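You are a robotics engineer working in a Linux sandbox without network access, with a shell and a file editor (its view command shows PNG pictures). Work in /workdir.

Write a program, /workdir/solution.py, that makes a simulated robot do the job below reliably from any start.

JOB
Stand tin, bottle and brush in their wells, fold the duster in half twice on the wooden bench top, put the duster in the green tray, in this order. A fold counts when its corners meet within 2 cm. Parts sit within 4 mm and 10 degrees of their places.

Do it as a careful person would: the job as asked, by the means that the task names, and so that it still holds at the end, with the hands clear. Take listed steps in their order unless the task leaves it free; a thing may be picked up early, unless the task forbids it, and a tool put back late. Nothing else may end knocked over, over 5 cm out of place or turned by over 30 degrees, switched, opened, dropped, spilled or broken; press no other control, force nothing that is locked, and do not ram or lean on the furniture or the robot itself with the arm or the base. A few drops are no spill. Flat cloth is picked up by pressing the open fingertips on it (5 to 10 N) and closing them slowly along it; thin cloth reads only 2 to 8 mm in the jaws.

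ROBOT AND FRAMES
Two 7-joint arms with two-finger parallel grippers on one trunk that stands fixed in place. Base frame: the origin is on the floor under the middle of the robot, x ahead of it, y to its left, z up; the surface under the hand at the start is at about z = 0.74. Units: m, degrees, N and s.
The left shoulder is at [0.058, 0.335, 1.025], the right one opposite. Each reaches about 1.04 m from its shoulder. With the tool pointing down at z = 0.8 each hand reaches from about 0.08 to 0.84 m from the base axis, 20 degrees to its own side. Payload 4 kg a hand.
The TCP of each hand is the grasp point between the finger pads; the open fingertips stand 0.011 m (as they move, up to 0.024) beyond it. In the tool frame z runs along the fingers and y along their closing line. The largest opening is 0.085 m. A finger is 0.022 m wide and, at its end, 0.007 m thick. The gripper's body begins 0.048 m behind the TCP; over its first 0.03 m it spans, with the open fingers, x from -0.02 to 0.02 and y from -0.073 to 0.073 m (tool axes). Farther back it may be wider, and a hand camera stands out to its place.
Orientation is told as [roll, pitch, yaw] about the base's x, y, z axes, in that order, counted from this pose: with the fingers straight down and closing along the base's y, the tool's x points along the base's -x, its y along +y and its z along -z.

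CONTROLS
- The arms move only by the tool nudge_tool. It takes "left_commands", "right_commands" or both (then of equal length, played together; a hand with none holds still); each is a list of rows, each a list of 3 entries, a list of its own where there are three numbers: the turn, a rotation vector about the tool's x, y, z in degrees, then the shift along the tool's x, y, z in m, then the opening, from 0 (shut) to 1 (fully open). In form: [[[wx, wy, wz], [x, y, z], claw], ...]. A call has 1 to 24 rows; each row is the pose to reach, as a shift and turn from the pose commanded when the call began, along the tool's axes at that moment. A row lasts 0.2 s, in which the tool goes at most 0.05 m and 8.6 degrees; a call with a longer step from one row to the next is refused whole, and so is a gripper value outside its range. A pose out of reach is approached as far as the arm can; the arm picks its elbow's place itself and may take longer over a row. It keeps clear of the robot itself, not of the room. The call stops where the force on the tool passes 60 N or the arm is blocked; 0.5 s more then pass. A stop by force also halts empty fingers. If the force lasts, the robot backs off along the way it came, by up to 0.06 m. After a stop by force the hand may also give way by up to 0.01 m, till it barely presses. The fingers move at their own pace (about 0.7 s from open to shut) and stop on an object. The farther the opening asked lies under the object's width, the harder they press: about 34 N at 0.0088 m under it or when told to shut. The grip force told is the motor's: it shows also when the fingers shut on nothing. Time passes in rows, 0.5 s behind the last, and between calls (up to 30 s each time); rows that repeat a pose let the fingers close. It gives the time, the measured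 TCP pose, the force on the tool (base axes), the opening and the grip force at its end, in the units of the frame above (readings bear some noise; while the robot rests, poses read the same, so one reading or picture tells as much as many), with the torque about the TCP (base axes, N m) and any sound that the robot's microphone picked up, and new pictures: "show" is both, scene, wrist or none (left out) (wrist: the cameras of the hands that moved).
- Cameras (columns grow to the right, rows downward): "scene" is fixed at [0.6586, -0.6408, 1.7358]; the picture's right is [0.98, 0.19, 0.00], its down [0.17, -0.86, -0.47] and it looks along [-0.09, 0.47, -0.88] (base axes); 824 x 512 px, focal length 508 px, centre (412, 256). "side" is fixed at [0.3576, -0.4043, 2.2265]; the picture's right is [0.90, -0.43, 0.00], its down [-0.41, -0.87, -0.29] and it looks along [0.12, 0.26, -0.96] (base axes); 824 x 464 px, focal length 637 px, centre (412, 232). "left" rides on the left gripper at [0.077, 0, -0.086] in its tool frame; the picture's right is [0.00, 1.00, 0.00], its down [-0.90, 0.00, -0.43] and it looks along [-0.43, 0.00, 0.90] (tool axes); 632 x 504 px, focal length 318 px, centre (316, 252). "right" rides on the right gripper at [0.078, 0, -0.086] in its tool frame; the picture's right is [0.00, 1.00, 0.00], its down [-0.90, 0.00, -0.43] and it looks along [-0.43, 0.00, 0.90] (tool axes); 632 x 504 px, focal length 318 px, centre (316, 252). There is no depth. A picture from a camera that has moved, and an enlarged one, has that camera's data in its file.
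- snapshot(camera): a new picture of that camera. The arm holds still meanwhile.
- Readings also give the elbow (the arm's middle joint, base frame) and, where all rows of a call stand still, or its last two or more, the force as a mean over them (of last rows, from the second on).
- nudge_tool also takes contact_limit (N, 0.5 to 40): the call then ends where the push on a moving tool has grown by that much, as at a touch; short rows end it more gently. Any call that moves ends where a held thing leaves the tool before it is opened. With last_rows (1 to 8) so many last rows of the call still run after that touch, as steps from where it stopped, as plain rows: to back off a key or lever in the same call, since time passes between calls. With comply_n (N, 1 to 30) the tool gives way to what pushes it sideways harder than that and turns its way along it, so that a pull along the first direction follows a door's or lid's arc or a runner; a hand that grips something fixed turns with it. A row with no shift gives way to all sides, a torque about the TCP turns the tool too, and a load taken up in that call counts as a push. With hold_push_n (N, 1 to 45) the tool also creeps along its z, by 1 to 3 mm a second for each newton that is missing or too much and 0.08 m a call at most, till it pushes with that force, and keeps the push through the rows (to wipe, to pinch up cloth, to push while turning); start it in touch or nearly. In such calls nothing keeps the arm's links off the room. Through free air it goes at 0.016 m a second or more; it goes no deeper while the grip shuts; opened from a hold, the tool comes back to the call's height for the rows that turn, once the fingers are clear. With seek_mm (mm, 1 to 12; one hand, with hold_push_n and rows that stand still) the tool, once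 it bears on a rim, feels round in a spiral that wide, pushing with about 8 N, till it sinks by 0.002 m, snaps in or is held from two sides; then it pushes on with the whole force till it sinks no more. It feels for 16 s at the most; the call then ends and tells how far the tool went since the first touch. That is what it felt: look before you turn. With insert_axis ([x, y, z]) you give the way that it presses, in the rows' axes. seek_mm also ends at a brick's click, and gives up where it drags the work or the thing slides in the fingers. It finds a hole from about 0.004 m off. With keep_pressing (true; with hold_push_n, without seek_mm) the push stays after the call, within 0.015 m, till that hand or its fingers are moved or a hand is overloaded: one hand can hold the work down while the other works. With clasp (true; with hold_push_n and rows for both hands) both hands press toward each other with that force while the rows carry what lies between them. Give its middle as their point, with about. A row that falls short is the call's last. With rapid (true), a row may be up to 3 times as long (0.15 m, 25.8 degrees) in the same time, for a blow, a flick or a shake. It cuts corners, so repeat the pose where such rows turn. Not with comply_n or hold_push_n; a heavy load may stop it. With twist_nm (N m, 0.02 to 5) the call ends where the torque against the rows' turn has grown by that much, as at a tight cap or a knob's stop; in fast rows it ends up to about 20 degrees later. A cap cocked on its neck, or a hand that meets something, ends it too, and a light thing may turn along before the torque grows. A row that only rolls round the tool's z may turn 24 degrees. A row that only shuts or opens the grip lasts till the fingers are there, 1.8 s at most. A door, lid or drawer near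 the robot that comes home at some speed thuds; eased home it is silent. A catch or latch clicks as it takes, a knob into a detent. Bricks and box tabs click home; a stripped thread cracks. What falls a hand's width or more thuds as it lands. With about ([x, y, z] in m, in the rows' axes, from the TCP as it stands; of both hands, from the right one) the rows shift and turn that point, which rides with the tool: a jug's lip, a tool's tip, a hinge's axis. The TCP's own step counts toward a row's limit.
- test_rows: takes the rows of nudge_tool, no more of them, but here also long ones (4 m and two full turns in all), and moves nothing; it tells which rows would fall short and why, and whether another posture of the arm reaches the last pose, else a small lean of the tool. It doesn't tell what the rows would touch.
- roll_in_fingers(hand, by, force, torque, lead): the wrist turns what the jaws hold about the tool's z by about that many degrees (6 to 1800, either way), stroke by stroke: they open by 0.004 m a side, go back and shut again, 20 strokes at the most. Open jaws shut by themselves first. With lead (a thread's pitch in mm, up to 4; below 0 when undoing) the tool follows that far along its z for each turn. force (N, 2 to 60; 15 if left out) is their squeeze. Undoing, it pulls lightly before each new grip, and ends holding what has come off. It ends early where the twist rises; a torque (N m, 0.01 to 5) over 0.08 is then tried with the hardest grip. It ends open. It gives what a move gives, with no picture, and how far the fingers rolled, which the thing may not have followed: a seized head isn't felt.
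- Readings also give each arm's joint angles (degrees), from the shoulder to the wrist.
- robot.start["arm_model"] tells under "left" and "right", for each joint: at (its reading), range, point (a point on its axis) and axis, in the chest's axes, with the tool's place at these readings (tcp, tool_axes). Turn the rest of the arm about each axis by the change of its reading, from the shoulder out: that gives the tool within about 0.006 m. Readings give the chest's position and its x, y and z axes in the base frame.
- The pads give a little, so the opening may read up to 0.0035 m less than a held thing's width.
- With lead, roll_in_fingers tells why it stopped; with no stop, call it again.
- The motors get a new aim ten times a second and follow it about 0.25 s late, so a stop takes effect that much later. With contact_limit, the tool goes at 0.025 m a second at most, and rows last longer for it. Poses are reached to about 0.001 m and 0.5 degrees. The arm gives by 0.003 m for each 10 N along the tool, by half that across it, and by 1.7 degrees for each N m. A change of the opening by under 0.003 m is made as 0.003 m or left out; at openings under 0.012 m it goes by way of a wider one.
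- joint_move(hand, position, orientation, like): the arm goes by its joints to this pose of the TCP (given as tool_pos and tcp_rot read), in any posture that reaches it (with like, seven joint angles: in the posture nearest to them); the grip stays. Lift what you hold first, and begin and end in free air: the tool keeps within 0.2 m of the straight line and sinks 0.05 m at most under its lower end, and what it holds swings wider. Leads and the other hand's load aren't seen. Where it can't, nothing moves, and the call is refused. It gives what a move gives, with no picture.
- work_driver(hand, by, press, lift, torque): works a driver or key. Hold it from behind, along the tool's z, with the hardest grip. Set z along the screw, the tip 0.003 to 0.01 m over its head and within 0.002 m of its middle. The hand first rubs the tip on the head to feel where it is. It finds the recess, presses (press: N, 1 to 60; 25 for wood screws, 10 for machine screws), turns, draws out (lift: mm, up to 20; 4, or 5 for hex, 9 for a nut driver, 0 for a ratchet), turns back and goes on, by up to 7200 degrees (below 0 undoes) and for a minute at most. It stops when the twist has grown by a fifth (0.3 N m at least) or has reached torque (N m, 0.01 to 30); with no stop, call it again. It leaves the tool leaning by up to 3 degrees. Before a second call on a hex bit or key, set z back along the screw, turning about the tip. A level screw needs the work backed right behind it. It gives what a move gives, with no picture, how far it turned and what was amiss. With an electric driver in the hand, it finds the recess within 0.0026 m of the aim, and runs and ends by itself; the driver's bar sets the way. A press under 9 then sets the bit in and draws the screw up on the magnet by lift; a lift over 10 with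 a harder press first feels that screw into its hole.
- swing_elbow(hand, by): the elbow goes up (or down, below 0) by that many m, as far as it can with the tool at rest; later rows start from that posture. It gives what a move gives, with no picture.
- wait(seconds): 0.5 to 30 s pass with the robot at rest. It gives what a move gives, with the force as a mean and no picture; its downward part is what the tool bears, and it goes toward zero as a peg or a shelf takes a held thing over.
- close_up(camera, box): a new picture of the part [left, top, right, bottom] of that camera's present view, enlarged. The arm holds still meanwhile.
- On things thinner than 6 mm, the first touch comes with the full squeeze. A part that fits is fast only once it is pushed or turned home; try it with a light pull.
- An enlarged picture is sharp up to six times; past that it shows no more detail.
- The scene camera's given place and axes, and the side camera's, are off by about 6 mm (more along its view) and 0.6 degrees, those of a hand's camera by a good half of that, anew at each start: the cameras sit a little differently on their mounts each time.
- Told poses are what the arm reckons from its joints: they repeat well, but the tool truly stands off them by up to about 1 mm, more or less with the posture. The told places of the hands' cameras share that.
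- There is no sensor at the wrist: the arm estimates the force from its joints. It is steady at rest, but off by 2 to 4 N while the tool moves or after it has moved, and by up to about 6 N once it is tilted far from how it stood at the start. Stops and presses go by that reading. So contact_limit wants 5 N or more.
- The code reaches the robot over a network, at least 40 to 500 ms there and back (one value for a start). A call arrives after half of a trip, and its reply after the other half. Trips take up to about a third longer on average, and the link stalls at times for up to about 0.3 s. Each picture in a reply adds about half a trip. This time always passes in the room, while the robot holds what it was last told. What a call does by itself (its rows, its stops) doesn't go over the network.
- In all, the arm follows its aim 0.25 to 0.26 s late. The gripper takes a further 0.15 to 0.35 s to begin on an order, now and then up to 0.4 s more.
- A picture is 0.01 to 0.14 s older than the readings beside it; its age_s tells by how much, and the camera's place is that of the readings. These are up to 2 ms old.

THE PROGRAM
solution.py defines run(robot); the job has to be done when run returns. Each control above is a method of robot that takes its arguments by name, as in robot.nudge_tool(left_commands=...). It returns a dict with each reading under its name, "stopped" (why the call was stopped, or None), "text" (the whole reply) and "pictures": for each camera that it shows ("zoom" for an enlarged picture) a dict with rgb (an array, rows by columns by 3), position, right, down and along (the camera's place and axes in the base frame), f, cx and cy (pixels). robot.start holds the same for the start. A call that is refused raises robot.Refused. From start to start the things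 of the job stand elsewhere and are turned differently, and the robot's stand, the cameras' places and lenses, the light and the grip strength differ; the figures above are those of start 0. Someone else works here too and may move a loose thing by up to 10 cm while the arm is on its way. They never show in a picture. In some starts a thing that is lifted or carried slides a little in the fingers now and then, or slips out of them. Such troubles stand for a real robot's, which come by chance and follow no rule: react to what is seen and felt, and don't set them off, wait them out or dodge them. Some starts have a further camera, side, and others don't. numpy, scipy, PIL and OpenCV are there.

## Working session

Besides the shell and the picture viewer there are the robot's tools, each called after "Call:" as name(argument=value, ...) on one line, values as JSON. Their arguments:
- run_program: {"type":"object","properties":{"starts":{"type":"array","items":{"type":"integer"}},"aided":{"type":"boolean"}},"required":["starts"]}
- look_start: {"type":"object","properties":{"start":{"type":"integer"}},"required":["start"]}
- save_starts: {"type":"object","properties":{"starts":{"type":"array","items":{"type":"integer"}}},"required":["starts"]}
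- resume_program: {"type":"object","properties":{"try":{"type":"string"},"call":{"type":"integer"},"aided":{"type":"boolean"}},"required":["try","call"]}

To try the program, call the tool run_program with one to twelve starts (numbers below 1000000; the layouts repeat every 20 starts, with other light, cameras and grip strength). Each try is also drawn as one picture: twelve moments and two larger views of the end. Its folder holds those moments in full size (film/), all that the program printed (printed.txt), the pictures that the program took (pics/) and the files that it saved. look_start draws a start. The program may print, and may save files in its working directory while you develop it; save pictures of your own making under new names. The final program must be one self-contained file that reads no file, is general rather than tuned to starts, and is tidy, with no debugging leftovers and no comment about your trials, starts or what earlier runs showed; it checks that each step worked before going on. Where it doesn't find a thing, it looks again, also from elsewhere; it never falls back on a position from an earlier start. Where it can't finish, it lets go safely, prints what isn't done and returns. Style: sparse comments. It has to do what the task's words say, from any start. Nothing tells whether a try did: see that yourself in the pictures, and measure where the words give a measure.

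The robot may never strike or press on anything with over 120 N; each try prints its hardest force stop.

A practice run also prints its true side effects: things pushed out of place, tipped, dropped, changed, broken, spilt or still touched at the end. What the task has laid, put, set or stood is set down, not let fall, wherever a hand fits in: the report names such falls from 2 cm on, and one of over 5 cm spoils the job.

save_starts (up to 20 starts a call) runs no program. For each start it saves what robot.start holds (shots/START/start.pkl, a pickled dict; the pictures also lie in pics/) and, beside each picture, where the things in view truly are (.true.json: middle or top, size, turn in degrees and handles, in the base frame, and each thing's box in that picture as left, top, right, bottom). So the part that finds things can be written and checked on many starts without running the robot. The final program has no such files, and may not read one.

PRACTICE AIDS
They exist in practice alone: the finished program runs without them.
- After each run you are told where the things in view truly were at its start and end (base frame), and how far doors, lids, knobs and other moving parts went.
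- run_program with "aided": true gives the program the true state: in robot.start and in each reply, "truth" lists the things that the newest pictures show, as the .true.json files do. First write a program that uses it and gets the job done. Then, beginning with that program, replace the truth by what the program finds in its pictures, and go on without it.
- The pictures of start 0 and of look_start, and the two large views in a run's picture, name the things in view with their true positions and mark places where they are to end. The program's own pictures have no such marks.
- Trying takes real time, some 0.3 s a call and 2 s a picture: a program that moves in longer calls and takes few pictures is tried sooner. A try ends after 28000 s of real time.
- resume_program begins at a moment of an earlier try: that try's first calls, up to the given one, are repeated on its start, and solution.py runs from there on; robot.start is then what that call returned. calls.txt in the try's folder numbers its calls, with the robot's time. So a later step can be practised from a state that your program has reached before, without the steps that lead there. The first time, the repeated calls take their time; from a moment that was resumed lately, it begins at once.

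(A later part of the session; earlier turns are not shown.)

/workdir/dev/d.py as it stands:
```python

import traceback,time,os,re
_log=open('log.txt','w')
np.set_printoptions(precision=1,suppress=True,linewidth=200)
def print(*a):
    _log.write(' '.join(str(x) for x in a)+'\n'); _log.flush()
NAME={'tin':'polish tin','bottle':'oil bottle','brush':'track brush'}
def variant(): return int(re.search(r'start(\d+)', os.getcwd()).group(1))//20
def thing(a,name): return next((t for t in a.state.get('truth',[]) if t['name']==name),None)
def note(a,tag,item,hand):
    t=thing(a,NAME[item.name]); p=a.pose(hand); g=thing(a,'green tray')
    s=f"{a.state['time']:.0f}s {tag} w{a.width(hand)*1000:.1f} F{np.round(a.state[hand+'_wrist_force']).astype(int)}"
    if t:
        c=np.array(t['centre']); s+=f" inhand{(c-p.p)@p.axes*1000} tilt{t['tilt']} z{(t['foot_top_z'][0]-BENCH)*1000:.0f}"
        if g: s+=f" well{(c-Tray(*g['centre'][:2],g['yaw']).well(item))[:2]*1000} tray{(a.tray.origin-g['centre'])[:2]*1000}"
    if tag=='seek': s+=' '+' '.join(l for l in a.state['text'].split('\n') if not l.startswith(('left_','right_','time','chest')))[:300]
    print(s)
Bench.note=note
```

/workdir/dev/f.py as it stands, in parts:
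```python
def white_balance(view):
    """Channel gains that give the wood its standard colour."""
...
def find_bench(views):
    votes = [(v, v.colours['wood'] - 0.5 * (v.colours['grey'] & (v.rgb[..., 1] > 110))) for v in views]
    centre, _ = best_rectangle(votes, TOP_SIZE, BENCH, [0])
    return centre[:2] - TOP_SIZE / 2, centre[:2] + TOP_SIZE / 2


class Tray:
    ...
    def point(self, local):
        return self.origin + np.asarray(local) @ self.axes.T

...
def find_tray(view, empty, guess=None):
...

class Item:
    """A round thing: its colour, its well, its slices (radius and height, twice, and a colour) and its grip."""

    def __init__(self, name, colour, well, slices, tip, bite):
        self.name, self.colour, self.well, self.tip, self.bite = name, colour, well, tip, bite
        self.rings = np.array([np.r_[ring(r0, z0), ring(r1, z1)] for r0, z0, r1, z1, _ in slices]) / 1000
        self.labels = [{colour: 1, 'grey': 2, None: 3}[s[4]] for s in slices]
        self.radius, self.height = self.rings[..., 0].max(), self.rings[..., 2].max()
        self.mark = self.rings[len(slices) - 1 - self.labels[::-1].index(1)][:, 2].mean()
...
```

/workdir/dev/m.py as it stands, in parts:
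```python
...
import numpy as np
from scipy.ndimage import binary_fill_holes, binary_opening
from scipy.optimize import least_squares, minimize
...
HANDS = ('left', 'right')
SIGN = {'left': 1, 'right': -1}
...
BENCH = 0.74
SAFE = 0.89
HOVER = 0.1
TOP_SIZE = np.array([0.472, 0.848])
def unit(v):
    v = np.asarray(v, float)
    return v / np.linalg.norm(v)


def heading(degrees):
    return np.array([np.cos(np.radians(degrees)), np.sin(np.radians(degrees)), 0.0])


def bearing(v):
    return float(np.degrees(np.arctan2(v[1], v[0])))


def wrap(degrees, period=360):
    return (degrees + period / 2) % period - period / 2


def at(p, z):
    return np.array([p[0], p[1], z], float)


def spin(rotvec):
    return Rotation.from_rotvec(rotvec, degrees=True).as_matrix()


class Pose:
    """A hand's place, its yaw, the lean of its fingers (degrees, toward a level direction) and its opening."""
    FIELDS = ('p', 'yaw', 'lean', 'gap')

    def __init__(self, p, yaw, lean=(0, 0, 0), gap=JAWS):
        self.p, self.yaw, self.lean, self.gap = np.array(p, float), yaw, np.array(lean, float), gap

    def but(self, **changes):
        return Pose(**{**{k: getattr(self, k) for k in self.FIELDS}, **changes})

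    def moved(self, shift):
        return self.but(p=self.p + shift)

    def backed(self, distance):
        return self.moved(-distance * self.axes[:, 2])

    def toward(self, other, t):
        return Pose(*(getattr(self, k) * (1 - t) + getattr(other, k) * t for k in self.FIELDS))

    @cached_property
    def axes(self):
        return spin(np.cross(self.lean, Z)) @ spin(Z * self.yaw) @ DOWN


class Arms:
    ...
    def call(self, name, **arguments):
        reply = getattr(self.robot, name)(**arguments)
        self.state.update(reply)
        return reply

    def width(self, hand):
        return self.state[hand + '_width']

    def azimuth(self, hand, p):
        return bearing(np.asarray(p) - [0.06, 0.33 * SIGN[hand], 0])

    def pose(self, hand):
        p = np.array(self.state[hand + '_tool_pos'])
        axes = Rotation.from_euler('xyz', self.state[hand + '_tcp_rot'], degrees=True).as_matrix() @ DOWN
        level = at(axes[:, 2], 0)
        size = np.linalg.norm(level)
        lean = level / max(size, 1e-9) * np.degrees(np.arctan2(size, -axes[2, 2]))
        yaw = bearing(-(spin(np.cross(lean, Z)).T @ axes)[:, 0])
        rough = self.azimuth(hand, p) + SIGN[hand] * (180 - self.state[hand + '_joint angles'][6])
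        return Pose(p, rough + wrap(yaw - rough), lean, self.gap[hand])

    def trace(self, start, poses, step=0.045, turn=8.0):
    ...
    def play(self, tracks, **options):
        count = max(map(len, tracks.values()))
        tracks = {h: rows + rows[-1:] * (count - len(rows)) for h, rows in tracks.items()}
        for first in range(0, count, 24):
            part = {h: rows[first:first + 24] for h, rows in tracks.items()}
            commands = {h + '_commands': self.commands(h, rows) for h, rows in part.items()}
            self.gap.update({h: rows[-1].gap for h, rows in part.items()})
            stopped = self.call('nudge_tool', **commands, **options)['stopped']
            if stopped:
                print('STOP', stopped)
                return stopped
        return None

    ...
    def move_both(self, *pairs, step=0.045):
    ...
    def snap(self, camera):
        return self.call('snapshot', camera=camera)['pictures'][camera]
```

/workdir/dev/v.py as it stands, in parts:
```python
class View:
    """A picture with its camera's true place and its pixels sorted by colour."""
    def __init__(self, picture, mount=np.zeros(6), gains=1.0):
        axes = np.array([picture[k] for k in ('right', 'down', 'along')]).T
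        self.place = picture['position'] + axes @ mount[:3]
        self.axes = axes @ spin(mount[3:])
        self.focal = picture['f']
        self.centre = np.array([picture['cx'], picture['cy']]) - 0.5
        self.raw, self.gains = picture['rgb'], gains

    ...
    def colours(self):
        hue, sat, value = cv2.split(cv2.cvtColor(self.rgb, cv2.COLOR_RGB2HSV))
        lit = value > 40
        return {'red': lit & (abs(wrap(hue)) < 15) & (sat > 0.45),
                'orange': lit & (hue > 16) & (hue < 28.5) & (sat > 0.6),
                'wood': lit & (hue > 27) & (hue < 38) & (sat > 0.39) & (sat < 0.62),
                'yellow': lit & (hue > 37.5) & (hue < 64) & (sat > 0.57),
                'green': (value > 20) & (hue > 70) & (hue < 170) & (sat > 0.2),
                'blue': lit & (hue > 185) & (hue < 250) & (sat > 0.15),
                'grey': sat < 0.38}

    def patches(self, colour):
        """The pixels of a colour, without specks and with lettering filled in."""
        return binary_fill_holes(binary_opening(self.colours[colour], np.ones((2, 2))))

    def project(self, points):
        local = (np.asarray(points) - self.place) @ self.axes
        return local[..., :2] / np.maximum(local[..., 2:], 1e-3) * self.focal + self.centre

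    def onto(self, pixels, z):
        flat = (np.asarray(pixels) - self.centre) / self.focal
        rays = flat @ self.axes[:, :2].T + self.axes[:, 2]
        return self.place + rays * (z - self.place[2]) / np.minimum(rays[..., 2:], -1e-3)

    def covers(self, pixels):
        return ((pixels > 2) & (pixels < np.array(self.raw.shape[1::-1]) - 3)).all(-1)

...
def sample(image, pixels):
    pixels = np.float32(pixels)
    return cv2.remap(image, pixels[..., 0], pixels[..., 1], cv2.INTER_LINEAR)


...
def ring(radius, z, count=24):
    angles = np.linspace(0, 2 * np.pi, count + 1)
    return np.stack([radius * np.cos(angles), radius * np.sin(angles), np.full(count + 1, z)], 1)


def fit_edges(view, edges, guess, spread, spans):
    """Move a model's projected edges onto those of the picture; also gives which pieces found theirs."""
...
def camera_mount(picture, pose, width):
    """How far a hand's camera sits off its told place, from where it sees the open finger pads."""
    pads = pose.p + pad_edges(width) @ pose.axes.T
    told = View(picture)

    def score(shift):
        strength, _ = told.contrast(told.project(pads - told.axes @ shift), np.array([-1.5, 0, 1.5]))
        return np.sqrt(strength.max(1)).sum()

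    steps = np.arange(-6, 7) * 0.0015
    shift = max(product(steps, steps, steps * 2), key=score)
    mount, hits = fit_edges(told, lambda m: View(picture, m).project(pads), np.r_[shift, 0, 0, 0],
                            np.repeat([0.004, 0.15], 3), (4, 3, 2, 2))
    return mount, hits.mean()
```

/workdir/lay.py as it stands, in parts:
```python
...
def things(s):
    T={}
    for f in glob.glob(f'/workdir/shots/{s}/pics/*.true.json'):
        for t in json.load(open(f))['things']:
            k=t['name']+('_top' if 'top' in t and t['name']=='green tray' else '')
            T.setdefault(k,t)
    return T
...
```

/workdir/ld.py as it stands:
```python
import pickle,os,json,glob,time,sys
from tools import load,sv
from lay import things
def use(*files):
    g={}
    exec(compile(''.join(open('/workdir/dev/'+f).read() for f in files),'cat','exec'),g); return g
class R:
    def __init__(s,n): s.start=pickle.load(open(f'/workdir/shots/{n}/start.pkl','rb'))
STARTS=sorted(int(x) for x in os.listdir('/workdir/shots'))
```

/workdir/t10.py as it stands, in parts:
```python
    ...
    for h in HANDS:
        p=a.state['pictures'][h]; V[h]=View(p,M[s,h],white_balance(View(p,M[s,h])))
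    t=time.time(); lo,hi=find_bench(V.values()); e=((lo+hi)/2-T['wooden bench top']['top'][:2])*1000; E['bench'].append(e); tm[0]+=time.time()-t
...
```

View /workdir/v/m.png

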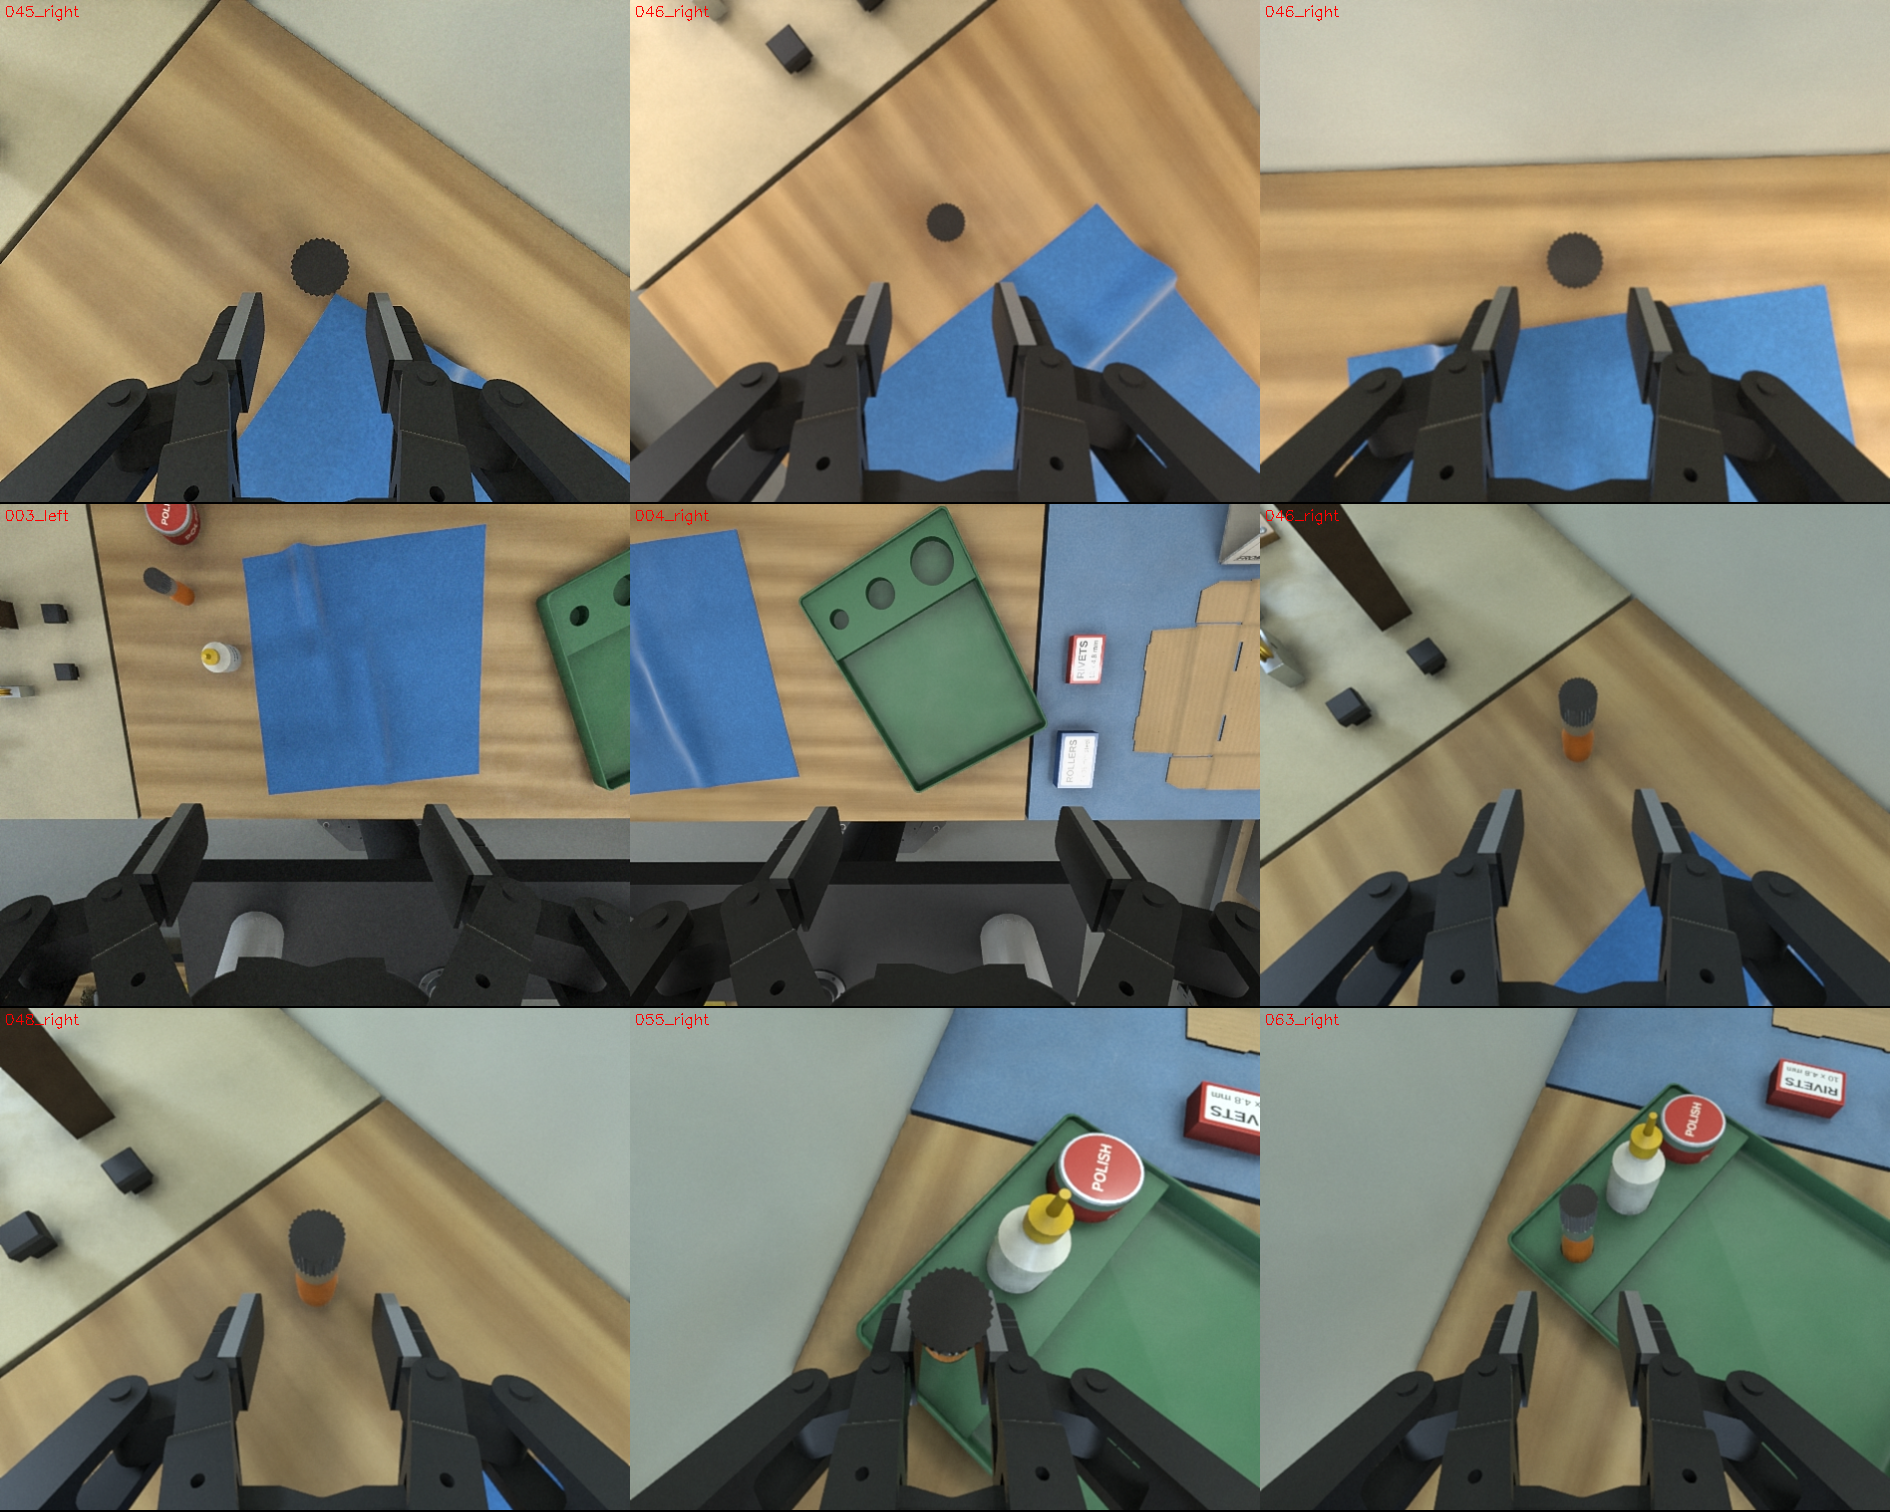

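```bash
cd /workdir && python3 - <<'E'
s=open('dev/v.py').read()
s=s.replace("""                'grey': sat < 0.38}""","""                'dark': (value < 125) & (sat < 0.38),
                'grey': sat < 0.38}""")
s=s.replace('''        """The pixels of a colour, without specks and with lettering filled in."""
        return binary_fill_holes(binary_opening(self.colours[colour], np.ones((2, 2))))
''','''        """Numbered patches of a colour, lettering filled in, but for those that the picture's edge cuts."""
        if colour not in self.numbered:
            numbers, _ = label(binary_fill_holes(binary_opening(self.colours[colour], np.ones((2, 2)))))
            cut = np.r_[numbers[0], numbers[-1], numbers[:, 0], numbers[:, -1]]
            self.numbered[colour] = numbers * ~np.isin(numbers, cut)
        return self.numbered[colour]
''')
s=s.replace("self.raw, self.gains = picture['rgb'], gains","self.raw, self.gains, self.numbered = picture['rgb'], gains, {}")
open('dev/v.py','w').write(s)
s=open('dev/m.py').read()
s=s.replace("binary_fill_holes, binary_opening","binary_fill_holes, binary_opening, label").replace("                print('STOP', stopped)\n","")
open('dev/m.py','w').write(s)
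s=open('dev/f.py').read()
a=s.index('class Item:')
s=s[:a]+'''class Shape:
    """A round body known by one colour; its slices are radius and height in mm, twice, and a colour."""

    def __init__(self, colour, slices):
        self.colour = colour
        self.rings = np.array([np.r_[ring(r0, z0), ring(r1, z1)] for r0, z0, r1, z1, _ in slices]) / 1000
        self.marks = [{colour: 1, 'grey': 2, None: 3}[s[4]] for s in slices]
        self.radius, self.height = self.rings[..., 0].max(), self.rings[..., 2].max()
        self.mark_height = np.mean([r[:, 2] for r, mark in zip(self.rings, self.marks) if mark == 1][-1])

    def outline(self, view, foot, axis, sunk):
        side = unit(np.cross(axis, X if axis[2] > 0.5 else Z))
        return view.project(np.maximum(self.rings, [-1, -1, sunk]) @ [side, np.cross(axis, side), axis] + foot)

    def fit(self, view, placing, guess, steps, sunk=0.0):
        """Move the drawn body onto its colours in the picture; placing turns parameters into foot and axis."""
        pixels = self.outline(view, *placing(guess), sunk).reshape(-1, 2)
        if not view.covers(pixels.mean(0)):
            return (0, *placing(guess))
        margin = 0.02 * view.focal / np.linalg.norm(placing(guess)[0] - view.place)
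        corner = pixels.min(0) - margin
        size = np.minimum(np.ptp(pixels, axis=0) + 2 * margin, 600)
        zoom = 220 / size.max()
        grid = np.stack(np.meshgrid(*(np.arange(int(s * zoom) + 1) / zoom for s in size)), -1) + corner
        own = sample(np.float32(view.patches(self.colour) > 0), grid)
        grey = sample(np.float32(view.colours['grey']), grid)
        total = own.sum()

        def mismatch(params):
            foot, axis = placing(guess + params * steps)
            slices = np.int32(((self.outline(view, foot, axis, sunk) - corner) * zoom).clip(-1e4, 1e4) * 16)
            order = 1 if (view.place - foot) @ axis > self.height / 2 else -1
            image = np.zeros(own.shape, np.uint8)
            for points, mark in zip(slices[::order], self.marks[::order]):
                cv2.fillConvexPoly(image, cv2.convexHull(points), mark, shift=4)
            mine, pale = image == 1, image == 2
            shared = own[mine].sum()
            return 1 - shared / (mine.sum() + total - shared + 1) * (0.6 + 0.4 * (grey[pale].mean() if pale.any() else 1))

        count = len(guess)
        best = minimize(mismatch, np.zeros(count), method='Nelder-Mead', options={
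            'initial_simplex': np.r_[np.zeros((1, count)), np.eye(count)], 'xatol': 0.03, 'fatol': 0.002})
        return (1 - best.fun, *placing(guess + best.x * steps))

    def fit_standing(self, view, foot, sunk=0.0):
        return self.fit(view, lambda p: (at(p, foot[2]), Z), foot[:2], 0.003, sunk)

    def fit_lying(self, view, spot, turn):
        def placing(p):
            return at(p, spot[2]) - heading(p[2]) * self.mark_height, heading(p[2])

        return self.fit(view, placing, np.r_[spot[:2], turn], np.array([0.003, 0.003, 20]))


class Item(Shape):
    """A thing for a well. tip is how high the fingertips grip it, crown what it looks like from right above."""

    def __init__(self, name, colour, slices, well, tip, crown=None):
        super().__init__(colour, slices)
        self.name, self.well, self.tip, self.crown = name, well, tip, crown
        self.foot, self.axis = None, Z

    @property
    def upright(self):
        return self.axis[2] > 0.9

    def confirm(self, view, foot, sunk=0.0):
        return max((shape.fit_standing(view, foot, sunk) for shape in (self, self.crown) if shape), key=lambda f: f[0])

    def find(self, view, ground):
        """The best match in a picture, standing or lying: its score, foot and axis. ground gives heights."""
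        numbers = view.patches(self.colour)
        areas = np.bincount(numbers.ravel())
        fits = [self.confirm(view, self.foot) if self.foot is not None and self.upright else (0, None, Z)]
        for number in 1 + np.argsort(-areas[1:])[:4]:
            pixel = np.argwhere(numbers == number).mean(0)[::-1]
            spot = view.onto(pixel, BENCH + self.mark_height)
            z = ground(spot) or ground(view.onto(pixel, BENCH + self.radius))
            if z is None or areas[number] < 15 or max(fit[0] for fit in fits) > 0.72:
                continue
            fits.append(self.fit_standing(view, at(view.onto(pixel, z + self.mark_height), z)))
            if fits[-1][0] < 0.72:
                fits += [self.fit_lying(view, view.onto(pixel, z + self.radius), turn) for turn in range(0, 360, 45)]
        return max(fits, key=lambda fit: fit[0] + 0.08 * fit[2][2])


def job_items():
    tin = [(24.5, 0, 24.5, 28, 'red'), (25, 28, 25, 36, None), (25, 36, 24.5, 36.7, 'grey'), (22.8, 37, 22.8, 37, 'red')]
    bottle = [(17, 0, 17, 58, 'grey'), (17, 58, 8, 69, 'grey'), (3, 83, 1.5, 98, 'yellow'), (9, 72, 9, 82, 'yellow')]
    brush = [(11, 0, 11, 30, 'orange'), (11, 30, 8.7, 51, 'orange'), (10, 51, 10, 65, None), (10, 65, 10.2, 86, 'grey')]
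    return [Item('tin', 'red', tin, -0.0618, 0.020), Item('bottle', 'yellow', bottle, 0.0102, 0.033),
            Item('brush', 'orange', brush, 0.0702, 0.023, Shape('dark', [(10, 65, 10.2, 86, 'dark')]))]


class Cloth:
    """The duster's outline on a level surface: its four corners, anticlockwise from the near left one."""

    def __init__(self, outline, z):
        (x, y), size, turn = cv2.minAreaRect(np.float32(outline[:, :2]))
        self.yaw = wrap(turn, 90)
        self.size = np.array(size if abs(wrap(turn - self.yaw, 180)) < 45 else size[::-1])
        self.centre, self.axes = np.array([x, y, z]), spin(Z * self.yaw)
        local = (outline - self.centre) @ self.axes
        self.corners = outline[[(local[:, :2] @ way).argmax() for way in ((-1, 1), (-1, -1), (1, -1), (1, 1))]]
        self.fill = cv2.contourArea(np.float32(outline[:, :2])) / self.size.prod()
        self.outline = outline

    def side(self, index):
        return self.corners[index % 4], self.corners[(index + 1) % 4]

    def still_lies(self, view):
        """Whether a picture shows blue just inside this outline and none just outside it."""
        outward = self.outline - self.centre
        outward /= np.linalg.norm(outward, axis=1, keepdims=True)
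        blue, wood = (np.float32(view.colours[c]) for c in ('blue', 'wood'))
        inside, outside = (view.project(self.outline + outward * d)[None] for d in (-0.007, 0.007))
        wrong = sample(wood, inside).sum() + sample(blue, outside).sum()
        return wrong < 0.15 * (sample(blue, inside).sum() + sample(wood, outside).sum())


def find_cloth(view, ground, z):
    """The duster, if it is wholly in view."""
    rows, columns = np.indices(view.raw.shape[:2])
    blue = view.colours['blue'] & ground(view.onto(np.stack([columns, rows], -1), z))
    contours, _ = cv2.findContours(np.uint8(binary_opening(blue, np.ones((3, 3)))), cv2.RETR_EXTERNAL,
                                   cv2.CHAIN_APPROX_NONE)
    if not contours:
        return None
    pixels = max(contours, key=cv2.contourArea)[:, 0]
    hidden = cv2.dilate(np.uint8(binary_opening(view.colours['dark'], np.ones((7, 7)))), np.ones((7, 7)))
    if len(pixels) < 100 or not view.covers(pixels).all() or hidden[pixels[:, 1], pixels[:, 0]].mean() > 0.04:
        return None
    return Cloth(view.onto(pixels, z), z)
'''
open('dev/f.py','w').write(s)
E
cat > dev/j.py <<'E'


class Trouble(Exception):
    pass


def reach(gap):
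    """How far the fingertips stand beyond the TCP at this opening."""
    return np.sqrt(0.0573 ** 2 - (gap / 2 - 0.005) ** 2) - 0.0328


def hand_spheres(pose):
    half, tip = pose.gap / 2, reach(pose.gap)
    side = [[x, half + 0.004, tip - z, 0.005] for x in (-0.007, 0.007) for z in (0.004, 0.016, 0.028)]
    side += [[0, half + 0.014, tip - 0.042, 0.016], [0, 0.044 + half / 4, -0.06, 0.02], [0.085, 0.018, -0.105, 0.028]]
    body = [[0, 0, -0.074, 0.026], [0.05, 0, -0.14, 0.035], [-0.055, 0, -0.115, 0.026]]
    body += [[0, 0, -z, 0.048] for z in (0.12, 0.17, 0.23, 0.3)]
    spheres = np.r_[side, np.array(side) * [1, -1, 1, 1], body]
    return pose.p + spheres[:, :3] @ pose.axes.T, spheres[:, 3]


def within_reach(hand, pose):
    arm = pose.p - 0.309 * pose.axes[:, 2] - [0.058, 0.335 * SIGN[hand], 1.025]
    return (0.28 < np.linalg.norm(arm) < 0.718 and pose.lean @ unit(arm) > -16
            and abs(pose.yaw - bearing(arm) - 180 * SIGN[hand]) < 135)


def easy_yaw(hand, p, yaw, period=360):
    """The turn, equal to yaw but for whole periods, that lies nearest the middle of the wrist's range."""
    middle = azimuth(hand, p) + 180 * SIGN[hand]
    return middle + wrap(yaw - middle, period)


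class Workplace(Arms):
    """The arms with their cameras and what these have seen."""

    def __init__(self, robot):
        super().__init__(robot)
        self.items, self.seated, self.tray, self.cloth = job_items(), [], None, None
        self.mount, self.gains = {}, {}

    def begin(self):
        views = []
        for hand in HANDS:
            picture = self.state['pictures'][hand]
            self.mount[hand] = camera_mount(picture, self.pose(hand), self.width(hand))
            self.gains[hand] = white_balance(View(picture, self.mount[hand]))
            views.append(View(picture, self.mount[hand], self.gains[hand]))
        self.low, self.high = find_bench(views)
        for hand in HANDS:
            if self.state[hand + '_joint angles'][1] < 0:
                self.call('joint_move', hand=hand, position=[0.36, 0.3 * SIGN[hand], 1.1], orientation=[0, 0, 180],
                          like=[0, 5, 0, 100, 0, 75, 0])
        self.move_both({h: self.lookout(h, self.station(0.24 * SIGN[h])) for h in HANDS})
        views += [self.look(hand) for hand in HANDS]
        self.low, self.high = find_bench(views)
        for view in views:
            self.spot_tray(view)
            self.spot_items(view)
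            self.cloth = find_cloth(view, self.on_top, BENCH) or self.cloth

    def station(self, y):
        return np.array([self.high[0] - 0.21, (self.low[1] + self.high[1]) / 2 + y, BENCH])

    def lookout(self, hand, spot, height=0.35):
        return Pose(at(spot - X * 0.055, BENCH + height), 180 * SIGN[hand], X * 10)

    def look(self, hand):
        return View(self.snap(hand), self.mount[hand], self.gains[hand])

    def search(self, near, found):
        """Look from over a spot, then from other places, till found accepts a picture."""
        spots = [] if near is None else [near, near + [-0.06, 0.06, 0], near - [0.03, 0.08, 0]]
        spots += [self.station(y) - X * back for back in (0, 0.12) for y in (0.26, 0, -0.26)]
        for index, spot in enumerate(spots):
            spot = at([min(spot[0], self.high[0] - 0.15), spot[1]], BENCH)
            for hand in sorted(HANDS, key=lambda h: np.linalg.norm(self.pose(h).p - spot) + 0.2 * self.is_parked(h)):
                pose = self.lookout(hand, spot, 0.4 if index else 0.35)
                if within_reach(hand, pose):
                    self.go(hand, pose)
                    if found(self.look(hand)):
                        return True
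                    break
        return False

    def on_top(self, points, margin=0.0):
        return ((points[..., :2] > self.low + margin) & (points[..., :2] < self.high - margin)).all(-1)

    def on_tray(self, points, margin=0.0):
        return (abs(self.tray.local(points)[..., :2]) < Tray.HALF + margin).all(-1)

    def ground(self, p):
        """The height of what a thing would stand on there; None off the wooden top."""
        if self.tray and self.on_tray(p):
            return BENCH + (Tray.DECK if self.tray.local(p)[0] > 0.062 else Tray.FLOOR)
        return BENCH if self.on_top(p, -0.03) else None

    def spot_tray(self, view):
        tray = find_tray(view, [item for item in self.items if item not in self.seated], self.tray)
        self.tray = tray or self.tray
        for item in self.seated:
            item.foot = self.tray.well(item)
        return tray is not None

    def spot_items(self, view):
        seen = []
        for item in self.items:
            if item not in self.seated:
                score, foot, axis = item.find(view, self.ground)
                if score > 0.62:
                    item.foot, item.axis = foot, axis
                    seen.append(item)
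        return seen

    def clearance(self, centres, radii, skip=None):
        """The least distance of these spheres from the wall, the things on the top and those beside it."""
        beside = np.maximum(centres[:, 1] - self.high[1], self.low[1] - centres[:, 1])
        gaps = [self.high[0] - centres[:, 0]]
        for start, height in ((0.03, 0.03), (0.1, 0.125)):
            gaps.append(np.hypot(np.maximum(start - beside, 0), np.maximum(centres[:, 2] - BENCH - height, 0)))
        for item in self.items:
            if item is not skip and item.foot is not None:
                along = (centres - item.foot) @ item.axis
                across = np.linalg.norm(centres - item.foot - along[:, None] * item.axis, axis=1) - item.radius
                beyond = np.maximum(along - item.height, -along)
                gaps.append(np.hypot(np.maximum(across, 0), np.maximum(beyond, 0)))
        return (np.min(gaps, 0) - radii).min()

    def room(self, hand, poses, skip=None):
        """The hand's least clearance in these poses; far below zero where the arm can't take them."""
        if not all(within_reach(hand, pose) for pose in poses):
            return -1
        return min(self.clearance(*hand_spheres(pose), skip) for pose in poses)

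    def parked(self, hand):
        return Pose([0.33, 0.55 * SIGN[hand], 1.0], 200 * SIGN[hand])

    def is_parked(self, hand):
        return np.linalg.norm(self.pose(hand).p - self.parked(hand).p) < 0.05

    def way(self, hand, pose):
        """Rows that take the empty hand to a pose over the things on the top."""
        now = self.pose(hand)
        if np.linalg.norm(now.p - pose.p) < 0.03 and abs(now.yaw - pose.yaw) < 10:
            return self.trace(now, [pose])
        return self.trace(now, [p.but(p=at(p.p, max(p.p[2], SAFE))) for p in (now, pose)] + [pose])

    def go(self, hand, pose):
        """Move one empty hand, with the other one out of its way."""
        other = HANDS[hand == 'left']
        tracks = {hand: self.way(hand, pose)}
        if not self.is_parked(other):
            tracks[other] = self.way(other, self.parked(other))
            wait = max(len(tracks[other]) - len(tracks[hand]) + 3, 3)
            tracks[hand] = [self.pose(hand)] * wait + tracks[hand]
        return self.play(tracks)


class Grip:
    """How a hand holds an item: its lean toward its camera's side and the item's foot in the tool's axes."""

    def __init__(self, hand, item, tilt, offset):
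        self.hand, self.item, self.tilt, self.offset = hand, item, tilt, offset

    @classmethod
    def standing(cls, hand, item, tilt):
        sin, cos = np.sin(np.radians(tilt)), np.cos(np.radians(tilt))
        bite = min(item.height / 6, 0.012)
        up = item.tip + 0.011 * sin + bite * cos
        return cls(hand, item, tilt, np.array([-up * sin, 0, up * cos + reach(2 * item.radius) - bite]))

    @classmethod
    def lying(cls, hand, item, tilt):
        sin, cos = np.sin(np.radians(tilt)), np.cos(np.radians(tilt))
        along, under = item.height * 0.42, min(item.radius - 0.003 - 0.011 * sin, 0.008)
        return cls(hand, item, tilt, np.array([along * cos + under * sin, 0,
                                               along * sin - under * cos + reach(2 * item.radius)]))

    def pose(self, foot, yaw, spare=-0.005):
        pose = Pose(foot, yaw, -heading(yaw) * self.tilt, 2 * (self.item.radius + spare))
        return pose.moved(-pose.axes @ self.offset)

    def way_in(self, foot, yaw, spare):
        return [self.pose(foot, yaw, spare).backed(back) for back in (0, 0.035, 0.07, HOVER)]


class Stowing(Workplace):
    """Standing the tin, the bottle and the brush in their wells."""

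    def best_yaw(self, grip, foot, spare, wanted=None):
        yaws = azimuth(grip.hand, foot) + SIGN[grip.hand] * np.arange(50, 311, 10)
        wanted = yaws.mean() if wanted is None else wanted
        return max((min(self.room(grip.hand, grip.way_in(foot, yaw, spare), grip.item), 0.018)
                    - 2e-5 * abs(yaw - wanted), yaw) for yaw in yaws)

    def free_spots(self, item, near):
        """Level places, nearest first, where an item can be set down."""
        grid = np.stack(np.meshgrid(np.arange(0.3, 0.8, 0.04), np.arange(-0.5, 0.5, 0.04), BENCH), -1).reshape(-1, 3)
        spots = [p for p in grid[self.on_top(grid, 0.06) & ~self.on_tray(grid, 0.06)] if not self.cloth
                 or (abs((p - self.cloth.centre) @ self.cloth.axes)[:2] > self.cloth.size / 2 + 0.03).any()]
        spots += [self.tray.point([x, y, Tray.FLOOR]) for x in (-0.08, -0.02) for y in (-0.04, 0.04)]
        spots = [p for p in spots if self.clearance(p[None] + Z * 0.02, 0.06, item) > 0]
        return sorted(spots, key=lambda p: np.linalg.norm(p - near))

    def take(self, grip, yaw):
        """Come up to an item by stages, checking that it is still where it was seen, and grip it."""
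        hand, item = grip.hand, grip.item

        def pose():
            turn = yaw if item.upright else yaw + wrap(bearing(item.axis) - yaw)
            return grip.pose(item.foot, turn, 0.01)

        for move, back in ((self.go, HOVER), (self.move, 0.045)):
            move(hand, pose().backed(back))
            foot, axis = item.foot, item.axis
            if item not in self.spot_items(self.look(hand)):
                item.foot = None
            if item.foot is None or np.linalg.norm(item.foot - foot) > 0.01 or item.axis @ axis < 0.95:
                self.move(hand, self.pose(hand).backed(HOVER - back))
                return False
        self.move(hand, pose().backed(0.03), pose(), step=0.015)
        self.play({hand: [pose().but(gap=2 * item.radius + g / 1000) for g in (12, 6, 1, -4, -10, -10, -10)]})
        self.note('gripped', item, hand)
        if self.holds(grip):
            return True
        self.let_go(grip)
        return False

    def holds(self, grip):
        return abs(self.width(grip.hand) - 2 * grip.item.radius + 0.0005) < 0.004

    def let_go(self, grip):
        pose = self.pose(grip.hand).but(gap=2 * grip.item.radius + 0.01)
        self.play({grip.hand: [pose.but(gap=pose.gap - 0.006), pose, pose]})
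        self.move(grip.hand, pose.backed(0.03), step=0.015)
        self.move(grip.hand, pose.backed(HOVER))

    def carry(self, grip, goal, goal_yaw):
        """Take an item to just over goal, no higher than the things in between require."""
        hand, item, now = grip.hand, grip.item, self.pose(grip.hand)
        foot = now.p + now.axes @ grip.offset
        count = int(max(np.linalg.norm(goal - foot) / 0.03, abs(goal_yaw - now.yaw) / 7)) + 2
        share = np.linspace(0, 1, count)
        base = BENCH + (0 if item.upright else item.radius)

        def route(moved, turned):
            return [(at(foot + (goal - foot) * m, base), now.yaw + (goal_yaw - now.yaw) * t) for m, t in zip(moved, turned)]

        steps = max((route(share, share), route(np.minimum(share * 1.5, 1), np.maximum(share * 1.5 - 0.5, 0))),
                    key=lambda r: sum(within_reach(hand, grip.pose(p + Z * 0.04, yaw)) for p, yaw in r))

        def clear(index, lift):
            p, yaw = steps[index]
            axis = Z if item.upright else heading(yaw)
            body = p + Z * lift + axis * np.linspace(item.radius * 0.7, item.height, 4)[:, None]
            spheres = hand_spheres(grip.pose(p + Z * lift, yaw, 0))
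            room = min(self.clearance(*spheres, item), self.clearance(body, item.radius, item))
            return room > (0.012 if 1 < index < count - 2 else 0.004)

        needed = [next((lift for lift in (0.04, 0.06, 0.08, 0.1) if clear(i, lift)), 0.12) for i in range(count)]
        poses = [grip.pose(p + Z * max(needed[max(i - 1, 0):i + 2]), yaw) for i, (p, yaw) in enumerate(steps)]
        return not self.move(hand, *poses, grip.pose(at(goal, base + 0.04), goal_yaw), step=0.035) and self.holds(grip)

    def lower(self, grip, goal, yaw):
        """Go down on goal till the item touches; gives how far over goal it then is."""
        self.move(grip.hand, grip.pose(goal + Z * 0.03, yaw), step=0.02)
        self.move(grip.hand, grip.pose(goal - Z * 0.003, yaw), step=0.005, contact_limit=6)
        self.note('touch', grip.item, grip.hand)
        return self.pose(grip.hand).p[2] - grip.pose(goal, yaw).p[2]

    def set_down(self, grip, spots):
        """Put the held item on the first of these spots that has room for the hand."""
        for spot in spots:
            goal = spot + Z * (0 if grip.item.upright else grip.item.radius)
            merit, yaw = self.best_yaw(grip, goal, 0.005, self.pose(grip.hand).yaw)
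            if merit > 0.008:
                if self.carry(grip, goal, yaw):
                    self.lower(grip, goal, yaw)
                return

    def insert(self, grip):
        hand, item = grip.hand, grip.item
        for _ in range(3):
            well = self.tray.well(item)
            merit, yaw = self.best_yaw(grip, well, 0.005, self.pose(hand).yaw)
            if merit < 0 or not self.carry(grip, well, yaw) or not self.spot_tray(self.look(hand)):
                return False
            if np.linalg.norm(self.tray.well(item) - well) < 0.008:
                break
        well = self.tray.well(item)
        if self.lower(grip, well, yaw) > 0.006 and self.holds(grip):
            pose = self.pose(hand)
            self.play({hand: [pose] * 3}, hold_push_n=9, seek_mm=5, insert_axis=(-Z @ pose.axes).tolist())
            self.note('seek', item, hand)
        return self.pose(hand).p[2] < grip.pose(well, yaw).p[2] + 0.011

    def sits(self, item, view):
        self.spot_tray(view)
        well = self.tray.well(item)
        score, foot, _ = item.confirm(view, well, Tray.DECK - Tray.FLOOR)
        print('sits', round(score, 2), (foot - well) * 1000)
        return score > 0.6 and np.linalg.norm(foot - well) < 0.004

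    def move_standing(self, item):
        """Take a standing item to its well, or into the tray first where no one grip serves both ends."""
        options = []
        for hand, tilt in product(HANDS, (0, 12, 22, 30, 37, 44)):
            grip = Grip.standing(hand, item, tilt)
            take, yaw = self.best_yaw(grip, item.foot, 0.01)
            cost = 1.5e-4 * tilt + 0.003 * (hand == 'left')
            if take > -0.005:
                put, _ = self.best_yaw(grip, self.tray.well(item), 0.005, yaw)
                options.append((min(take, put) - cost, True, grip, yaw))
                if not self.on_tray(item.foot):
                    put, _ = self.best_yaw(grip, self.tray.middle, 0.005, yaw)
                    options.append((min(take, put) - cost - 0.011, False, grip, yaw))
        if not options:
            raise Trouble(f'no hand gets at the {item.name}')
        merit, direct, grip, yaw = max(options, key=lambda option: option[0])
        print(item.name, grip.hand, grip.tilt, round(yaw), round(merit, 4), direct)
        if not self.take(grip, yaw):
            return
        if not (direct and self.insert(grip)) and self.holds(grip):
            self.set_down(grip, [self.tray.middle] + self.free_spots(item, self.tray.middle))
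        self.finish_move(grip)

    def finish_move(self, grip):
        item = grip.item
        self.let_go(grip)
        view = self.look(grip.hand)
        self.note('let go', item, grip.hand)
        item.foot = None
        if self.sits(item, view):
            item.foot, item.axis = self.tray.well(item), Z
            self.seated.append(item)

    def move_lying(self, item):
        """Stand a lying item up, or first turn it where the hand can't come from its top end."""
        options = []
        for hand, tilt in product(HANDS, (50, 0)):
            grip = Grip.lying(hand, item, tilt)
            yaw = easy_yaw(hand, item.foot, bearing(item.axis))
            room = self.room(hand, grip.way_in(item.foot, yaw, 0.01), item)
            options.append((min(room, 0.012) + 1.8e-4 * tilt - 1e-5 * abs(yaw - easy_yaw(hand, item.foot, 0, 1)), grip, yaw))
        merit, grip, yaw = max(options, key=lambda option: option[0])
        print(item.name, 'lying', grip.hand, grip.tilt, round(yaw), round(merit, 4))
        if merit < -0.005:
            raise Trouble(f'no hand gets at the fallen {item.name}')
        if not self.take(grip, yaw):
            return
        hand, spots = grip.hand, self.free_spots(item, item.foot)
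        if grip.tilt:
            grip = Grip(hand, item, grip.tilt - 90, grip.offset)
            high = self.pose(hand).moved(Z * 0.07)
            item.axis = Z
            if not self.move(hand, high, high.but(lean=grip.pose(item.foot, high.yaw).lean), step=0.03):
                self.set_down(grip, spots)
        else:
            for spot in [item.foot - Z * item.radius] + spots:
                goal, yaw = spot + Z * item.radius, azimuth(hand, spot) + 180 * SIGN[hand]
                if self.room(hand, Grip.lying(hand, item, 50).way_in(goal, yaw, 0.01) + [grip.pose(goal, yaw)], item) > 0.02:
                    if self.carry(grip, goal, yaw):
                        self.lower(grip, goal, yaw)
                    break
        self.finish_move(grip)

    def stand(self, item):
        near = None
        for _ in range(12):
            if not self.tray and not self.search(self.station(-0.26), self.spot_tray):
                raise Trouble('the tray is nowhere to be seen')
            if item.foot is None and not self.search(near, lambda v: (self.spot_tray(v), item in self.spot_items(v))[1]):
                raise Trouble(f'the {item.name} is nowhere to be seen')
            (self.move_standing if item.upright else self.move_lying)(item)
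            if item in self.seated:
                return
            near = min((self.pose(hand) for hand in HANDS), key=lambda pose: pose.p[2]).backed(-HOVER).p
        raise Trouble(f'the {item.name} does not stand in its well')
E
python3 - <<'E'
s=open('/workdir/dev/m.py').read()
s=s.replace('''    def azimuth(self, hand, p):
        return bearing(np.asarray(p) - [0.06, 0.33 * SIGN[hand], 0])

''','').replace('self.azimuth','azimuth').replace('''class Pose:''','''def azimuth(hand, p):
    return bearing(np.asarray(p) - [0.06, 0.33 * SIGN[hand], 0])


class Pose:''')
open('/workdir/dev/m.py','w').write(s)
s=open('/workdir/dev/v.py').read()
s=s.replace("    mount, hits = fit_edges(told","    mount, _ = fit_edges(told").replace("                            np.repeat([0.004, 0.15]","                         np.repeat([0.004, 0.15]").replace("return mount, hits.mean()","return mount")
open('/workdir/dev/v.py','w').write(s)
E
cat > dev/c.py <<'E'


def tip_pose(tip, inward, tilt, gap, yaw):
    """The hand leaning along its closing line, with the inner edge of its lower fingertip at tip."""
    pose = Pose(tip, yaw, inward * tilt, gap)
    across = inward * np.cos(np.radians(tilt)) + Z * np.sin(np.radians(tilt))
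    return pose.backed(reach(gap)).moved(across * gap / 2)


class Laying:
    """A drag that lays a hanging fold flat: its spine comes to lie at spot and the rest trails inward."""

    def __init__(self, spot, inward, yaw, tilt, track):
        self.inward, self.yaw, self.tilt = inward, yaw, tilt
        self.tips = [spot + inward * d + Z * h for d, h, _ in track]
        self.poses = [tip_pose(tip, inward, tilt * share, 0, yaw) for tip, (_, _, share) in zip(self.tips, track)]

    def opened(self, gap):
        return tip_pose(self.tips[-1], self.inward, self.tilt, gap, self.yaw)


class Folding(Stowing):
    """Folding the duster twice and putting it in the tray."""

    def survey_cloth(self, near, z=BENCH + 0.002):
        def found(view):
            self.spot_tray(view)
            self.cloth = find_cloth(view, lambda p: self.on_top(p, -0.005), z)
            return self.cloth is not None

        if not self.search(near, found):
            raise Trouble('the duster is nowhere to be seen')
        self.dus('seen')
        return self.cloth

    def pinch(self, poses, push):
        """Press the open fingertips on the cloth and close them along it."""
        self.play({h: [p.moved(-Z * 0.0017 * i) for i in (1, 2, 3)] for h, p in poses.items()}, hold_push_n=push)
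        down = {hand: self.pose(hand) for hand in poses}
        self.play({h: [p.but(gap=p.gap * max(0, 1 - i / 8)) for i in range(1, 11)] for h, p in down.items()},
                  hold_push_n=push)
        self.play({hand: [self.pose(hand).moved(Z * 0.002)] * 3 for hand in poses})
        self.dus('pinch')
        return all(self.width(hand) > 0.001 for hand in poses)

    def release(self, hands, gap, away=0.0):
        poses = {hand: self.pose(hand).but(gap=gap) for hand in hands}
        self.play({h: [p, p] + self.trace(p, [p.moved(Z * 0.05 + away)], 0.03) for h, p in poses.items()})

    def strip_centre(self, cloth):
        """Where the once folded duster is to lie: clear of the tray, of the bench's edges and in easy reach."""
        x = np.clip(0.48, self.low[0] + 0.15, self.high[0] - 0.14)
        swept = np.stack(np.meshgrid(np.linspace(-0.13, 0.09, 8), np.linspace(-0.16, 0.16, 9), 0), -1).reshape(-1, 3)
        spots = [np.array([x, y, BENCH]) for y in np.arange(self.low[1] + 0.18, self.high[1] - 0.18, 0.01)]
        return max(spots, key=lambda p: -abs(p[1] - 0.03) - 0.5 * abs(p[1] - cloth.centre[1])
                   - self.on_tray(p + swept, 0.03).sum())

    def fold_once(self, cloth):
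        """Pinch the middles of two opposite edges, lift the duster by that line and lay it down doubled."""
        edges = {'left': np.mean(cloth.side(3), 0), 'right': np.mean(cloth.side(1), 0)}
        centre, across = at(edges['left'] + edges['right'], 2 * BENCH) / 2, unit(edges['left'] - edges['right'])
        half = np.linalg.norm(edges['left'] - edges['right']) / 2 - 0.02

        def pair(p, across=Y, half=SIDE / 2 - 0.02, gap=0.0):
            return {h: Pose(p + across * SIGN[h] * half, bearing(across) - 90 + 90 * SIGN[h], gap=gap) for h in HANDS}

        over = pair(centre + Z * 0.15, across, half, 0.04)
        for hand in sorted(HANDS, key=self.is_parked):
            self.play({hand: self.way(hand, over[hand])})
        if not all(cloth.still_lies(self.look(hand)) for hand in HANDS):
            return False
        down = pair(centre + Z * 0.03, across, half, 0.04)
        self.move_both(down)
        if not self.pinch(down, 7):
            self.release(HANDS, 0.042)
            return False
        end = self.strip_centre(cloth) + X * (SIDE / 4 - 0.008) + Z * self.P['low1']
        lost = (self.move_both(pair(centre + Z * 0.196, across), pair(at(end - X * 0.21, BENCH + 0.196)), step=0.025)
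                or self.move_both(pair(at(end - X * 0.17, BENCH + 0.151)), pair(end - X * 0.042 + Z * 0.01),
                                  pair(end - X * 0.03), pair(end), step=0.02))
        self.dus('laid1 %s' % lost)
        self.release(HANDS, 0.042, X * 0.02)
        return True

    def bench_laying(self, hand, near, skew):
        """The best way to lay the hanging duster on the bare top; skew is its middle's place along the tool's x."""
        options = []
        for turn, x, y in product((0, -20, 20, -40, 40), np.arange(0.4, 0.66, 0.03), np.arange(-0.15, 0.2, 0.03)):
            inward, spot = heading(90 + turn), np.array([x, y, BENCH])
            yaw = easy_yaw(hand, spot, 180 + turn)
            along = -heading(yaw)
            swept = np.array([spot + inward * d + along * (skew + w) for d in np.linspace(-0.01, 0.29, 7) for w in (-0.09, 0, 0.09)])
            if self.on_top(swept).all() and not self.on_tray(swept, 0.02).any():
                laying = Laying(spot, inward, yaw, 40, self.P['track'])
                room = self.room(hand, laying.poses + [laying.opened(0.04).backed(0.05)])
                options.append((min(room, 0.025) - 2e-4 * abs(turn) - 0.02 * np.linalg.norm(spot - near), laying))
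        return max(options, key=lambda option: option[0], default=(-1, None))

    def tray_laying(self, hand, skew):
        options = []
        for side, flip, tilt in product((90, -90), (90, -90), (40, 32, 24, 16)):
            inward = heading(self.tray.yaw + side)
            yaw = easy_yaw(hand, self.tray.middle, bearing(inward) + flip)
            laying = Laying(self.tray.middle - inward * 0.078 + heading(yaw) * skew, inward, yaw, tilt, TRAY_TRACK)
            room = self.room(hand, laying.poses + [laying.opened(0.03).backed(0.05)])
            options.append((min(room, 0.02) + 3e-4 * tilt - 2e-5 * abs(yaw - self.pose(hand).yaw), laying))
        return max(options, key=lambda option: option[0])

    def lay(self, hand, laying):
        print('lay', hand, laying.tips[-1] * 1000, round(bearing(laying.inward)), round(laying.yaw), laying.tilt)
        lost = self.move(hand, laying.poses[0], step=0.025)
        self.dus('hang %s' % lost)
        lost = lost or self.move(hand, *laying.poses[1:], step=0.018)
        self.play({hand: [laying.opened(gap) for gap in (0.008, 0.016, 0.024, 0.03, 0.03)]})
        self.move(hand, laying.opened(0.03).backed(0.04), step=0.012)
        self.dus('laid %s' % lost)

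    def fold_again(self, cloth):
        """Raise a ridge across the strip's middle, lift the strip by it and lay it down doubled."""
        crease, loose = np.mean(cloth.side(2), 0), np.mean(cloth.side(0), 0)
        far = np.cross(unit(cloth.corners[3] - cloth.corners[2]), Z)
        spot = at(crease - far * 0.014, BENCH + reach(0.08) + 0.008)
        seeds = {hand: Pose(spot, easy_yaw(hand, spot, bearing(far) + 180), gap=0.08) for hand in HANDS}
        hand = 'right' if within_reach('right', seeds['right'].moved(Z * 0.05)) else 'left'
        seed = seeds[hand]
        self.go(hand, seed.moved(Z * 0.09))
        if not cloth.still_lies(self.look(hand)):
            return False
        self.move(hand, seed)
        self.pinch({hand: seed}, 10)
        self.move(hand, self.pose(hand).moved(Z * 0.006))
        self.release([hand], 0.035)
        inset = (crease - loose) @ far - self.P['off']
        ridge = seed.but(p=at(crease - far * inset, BENCH + self.P['zp']), gap=0.05)
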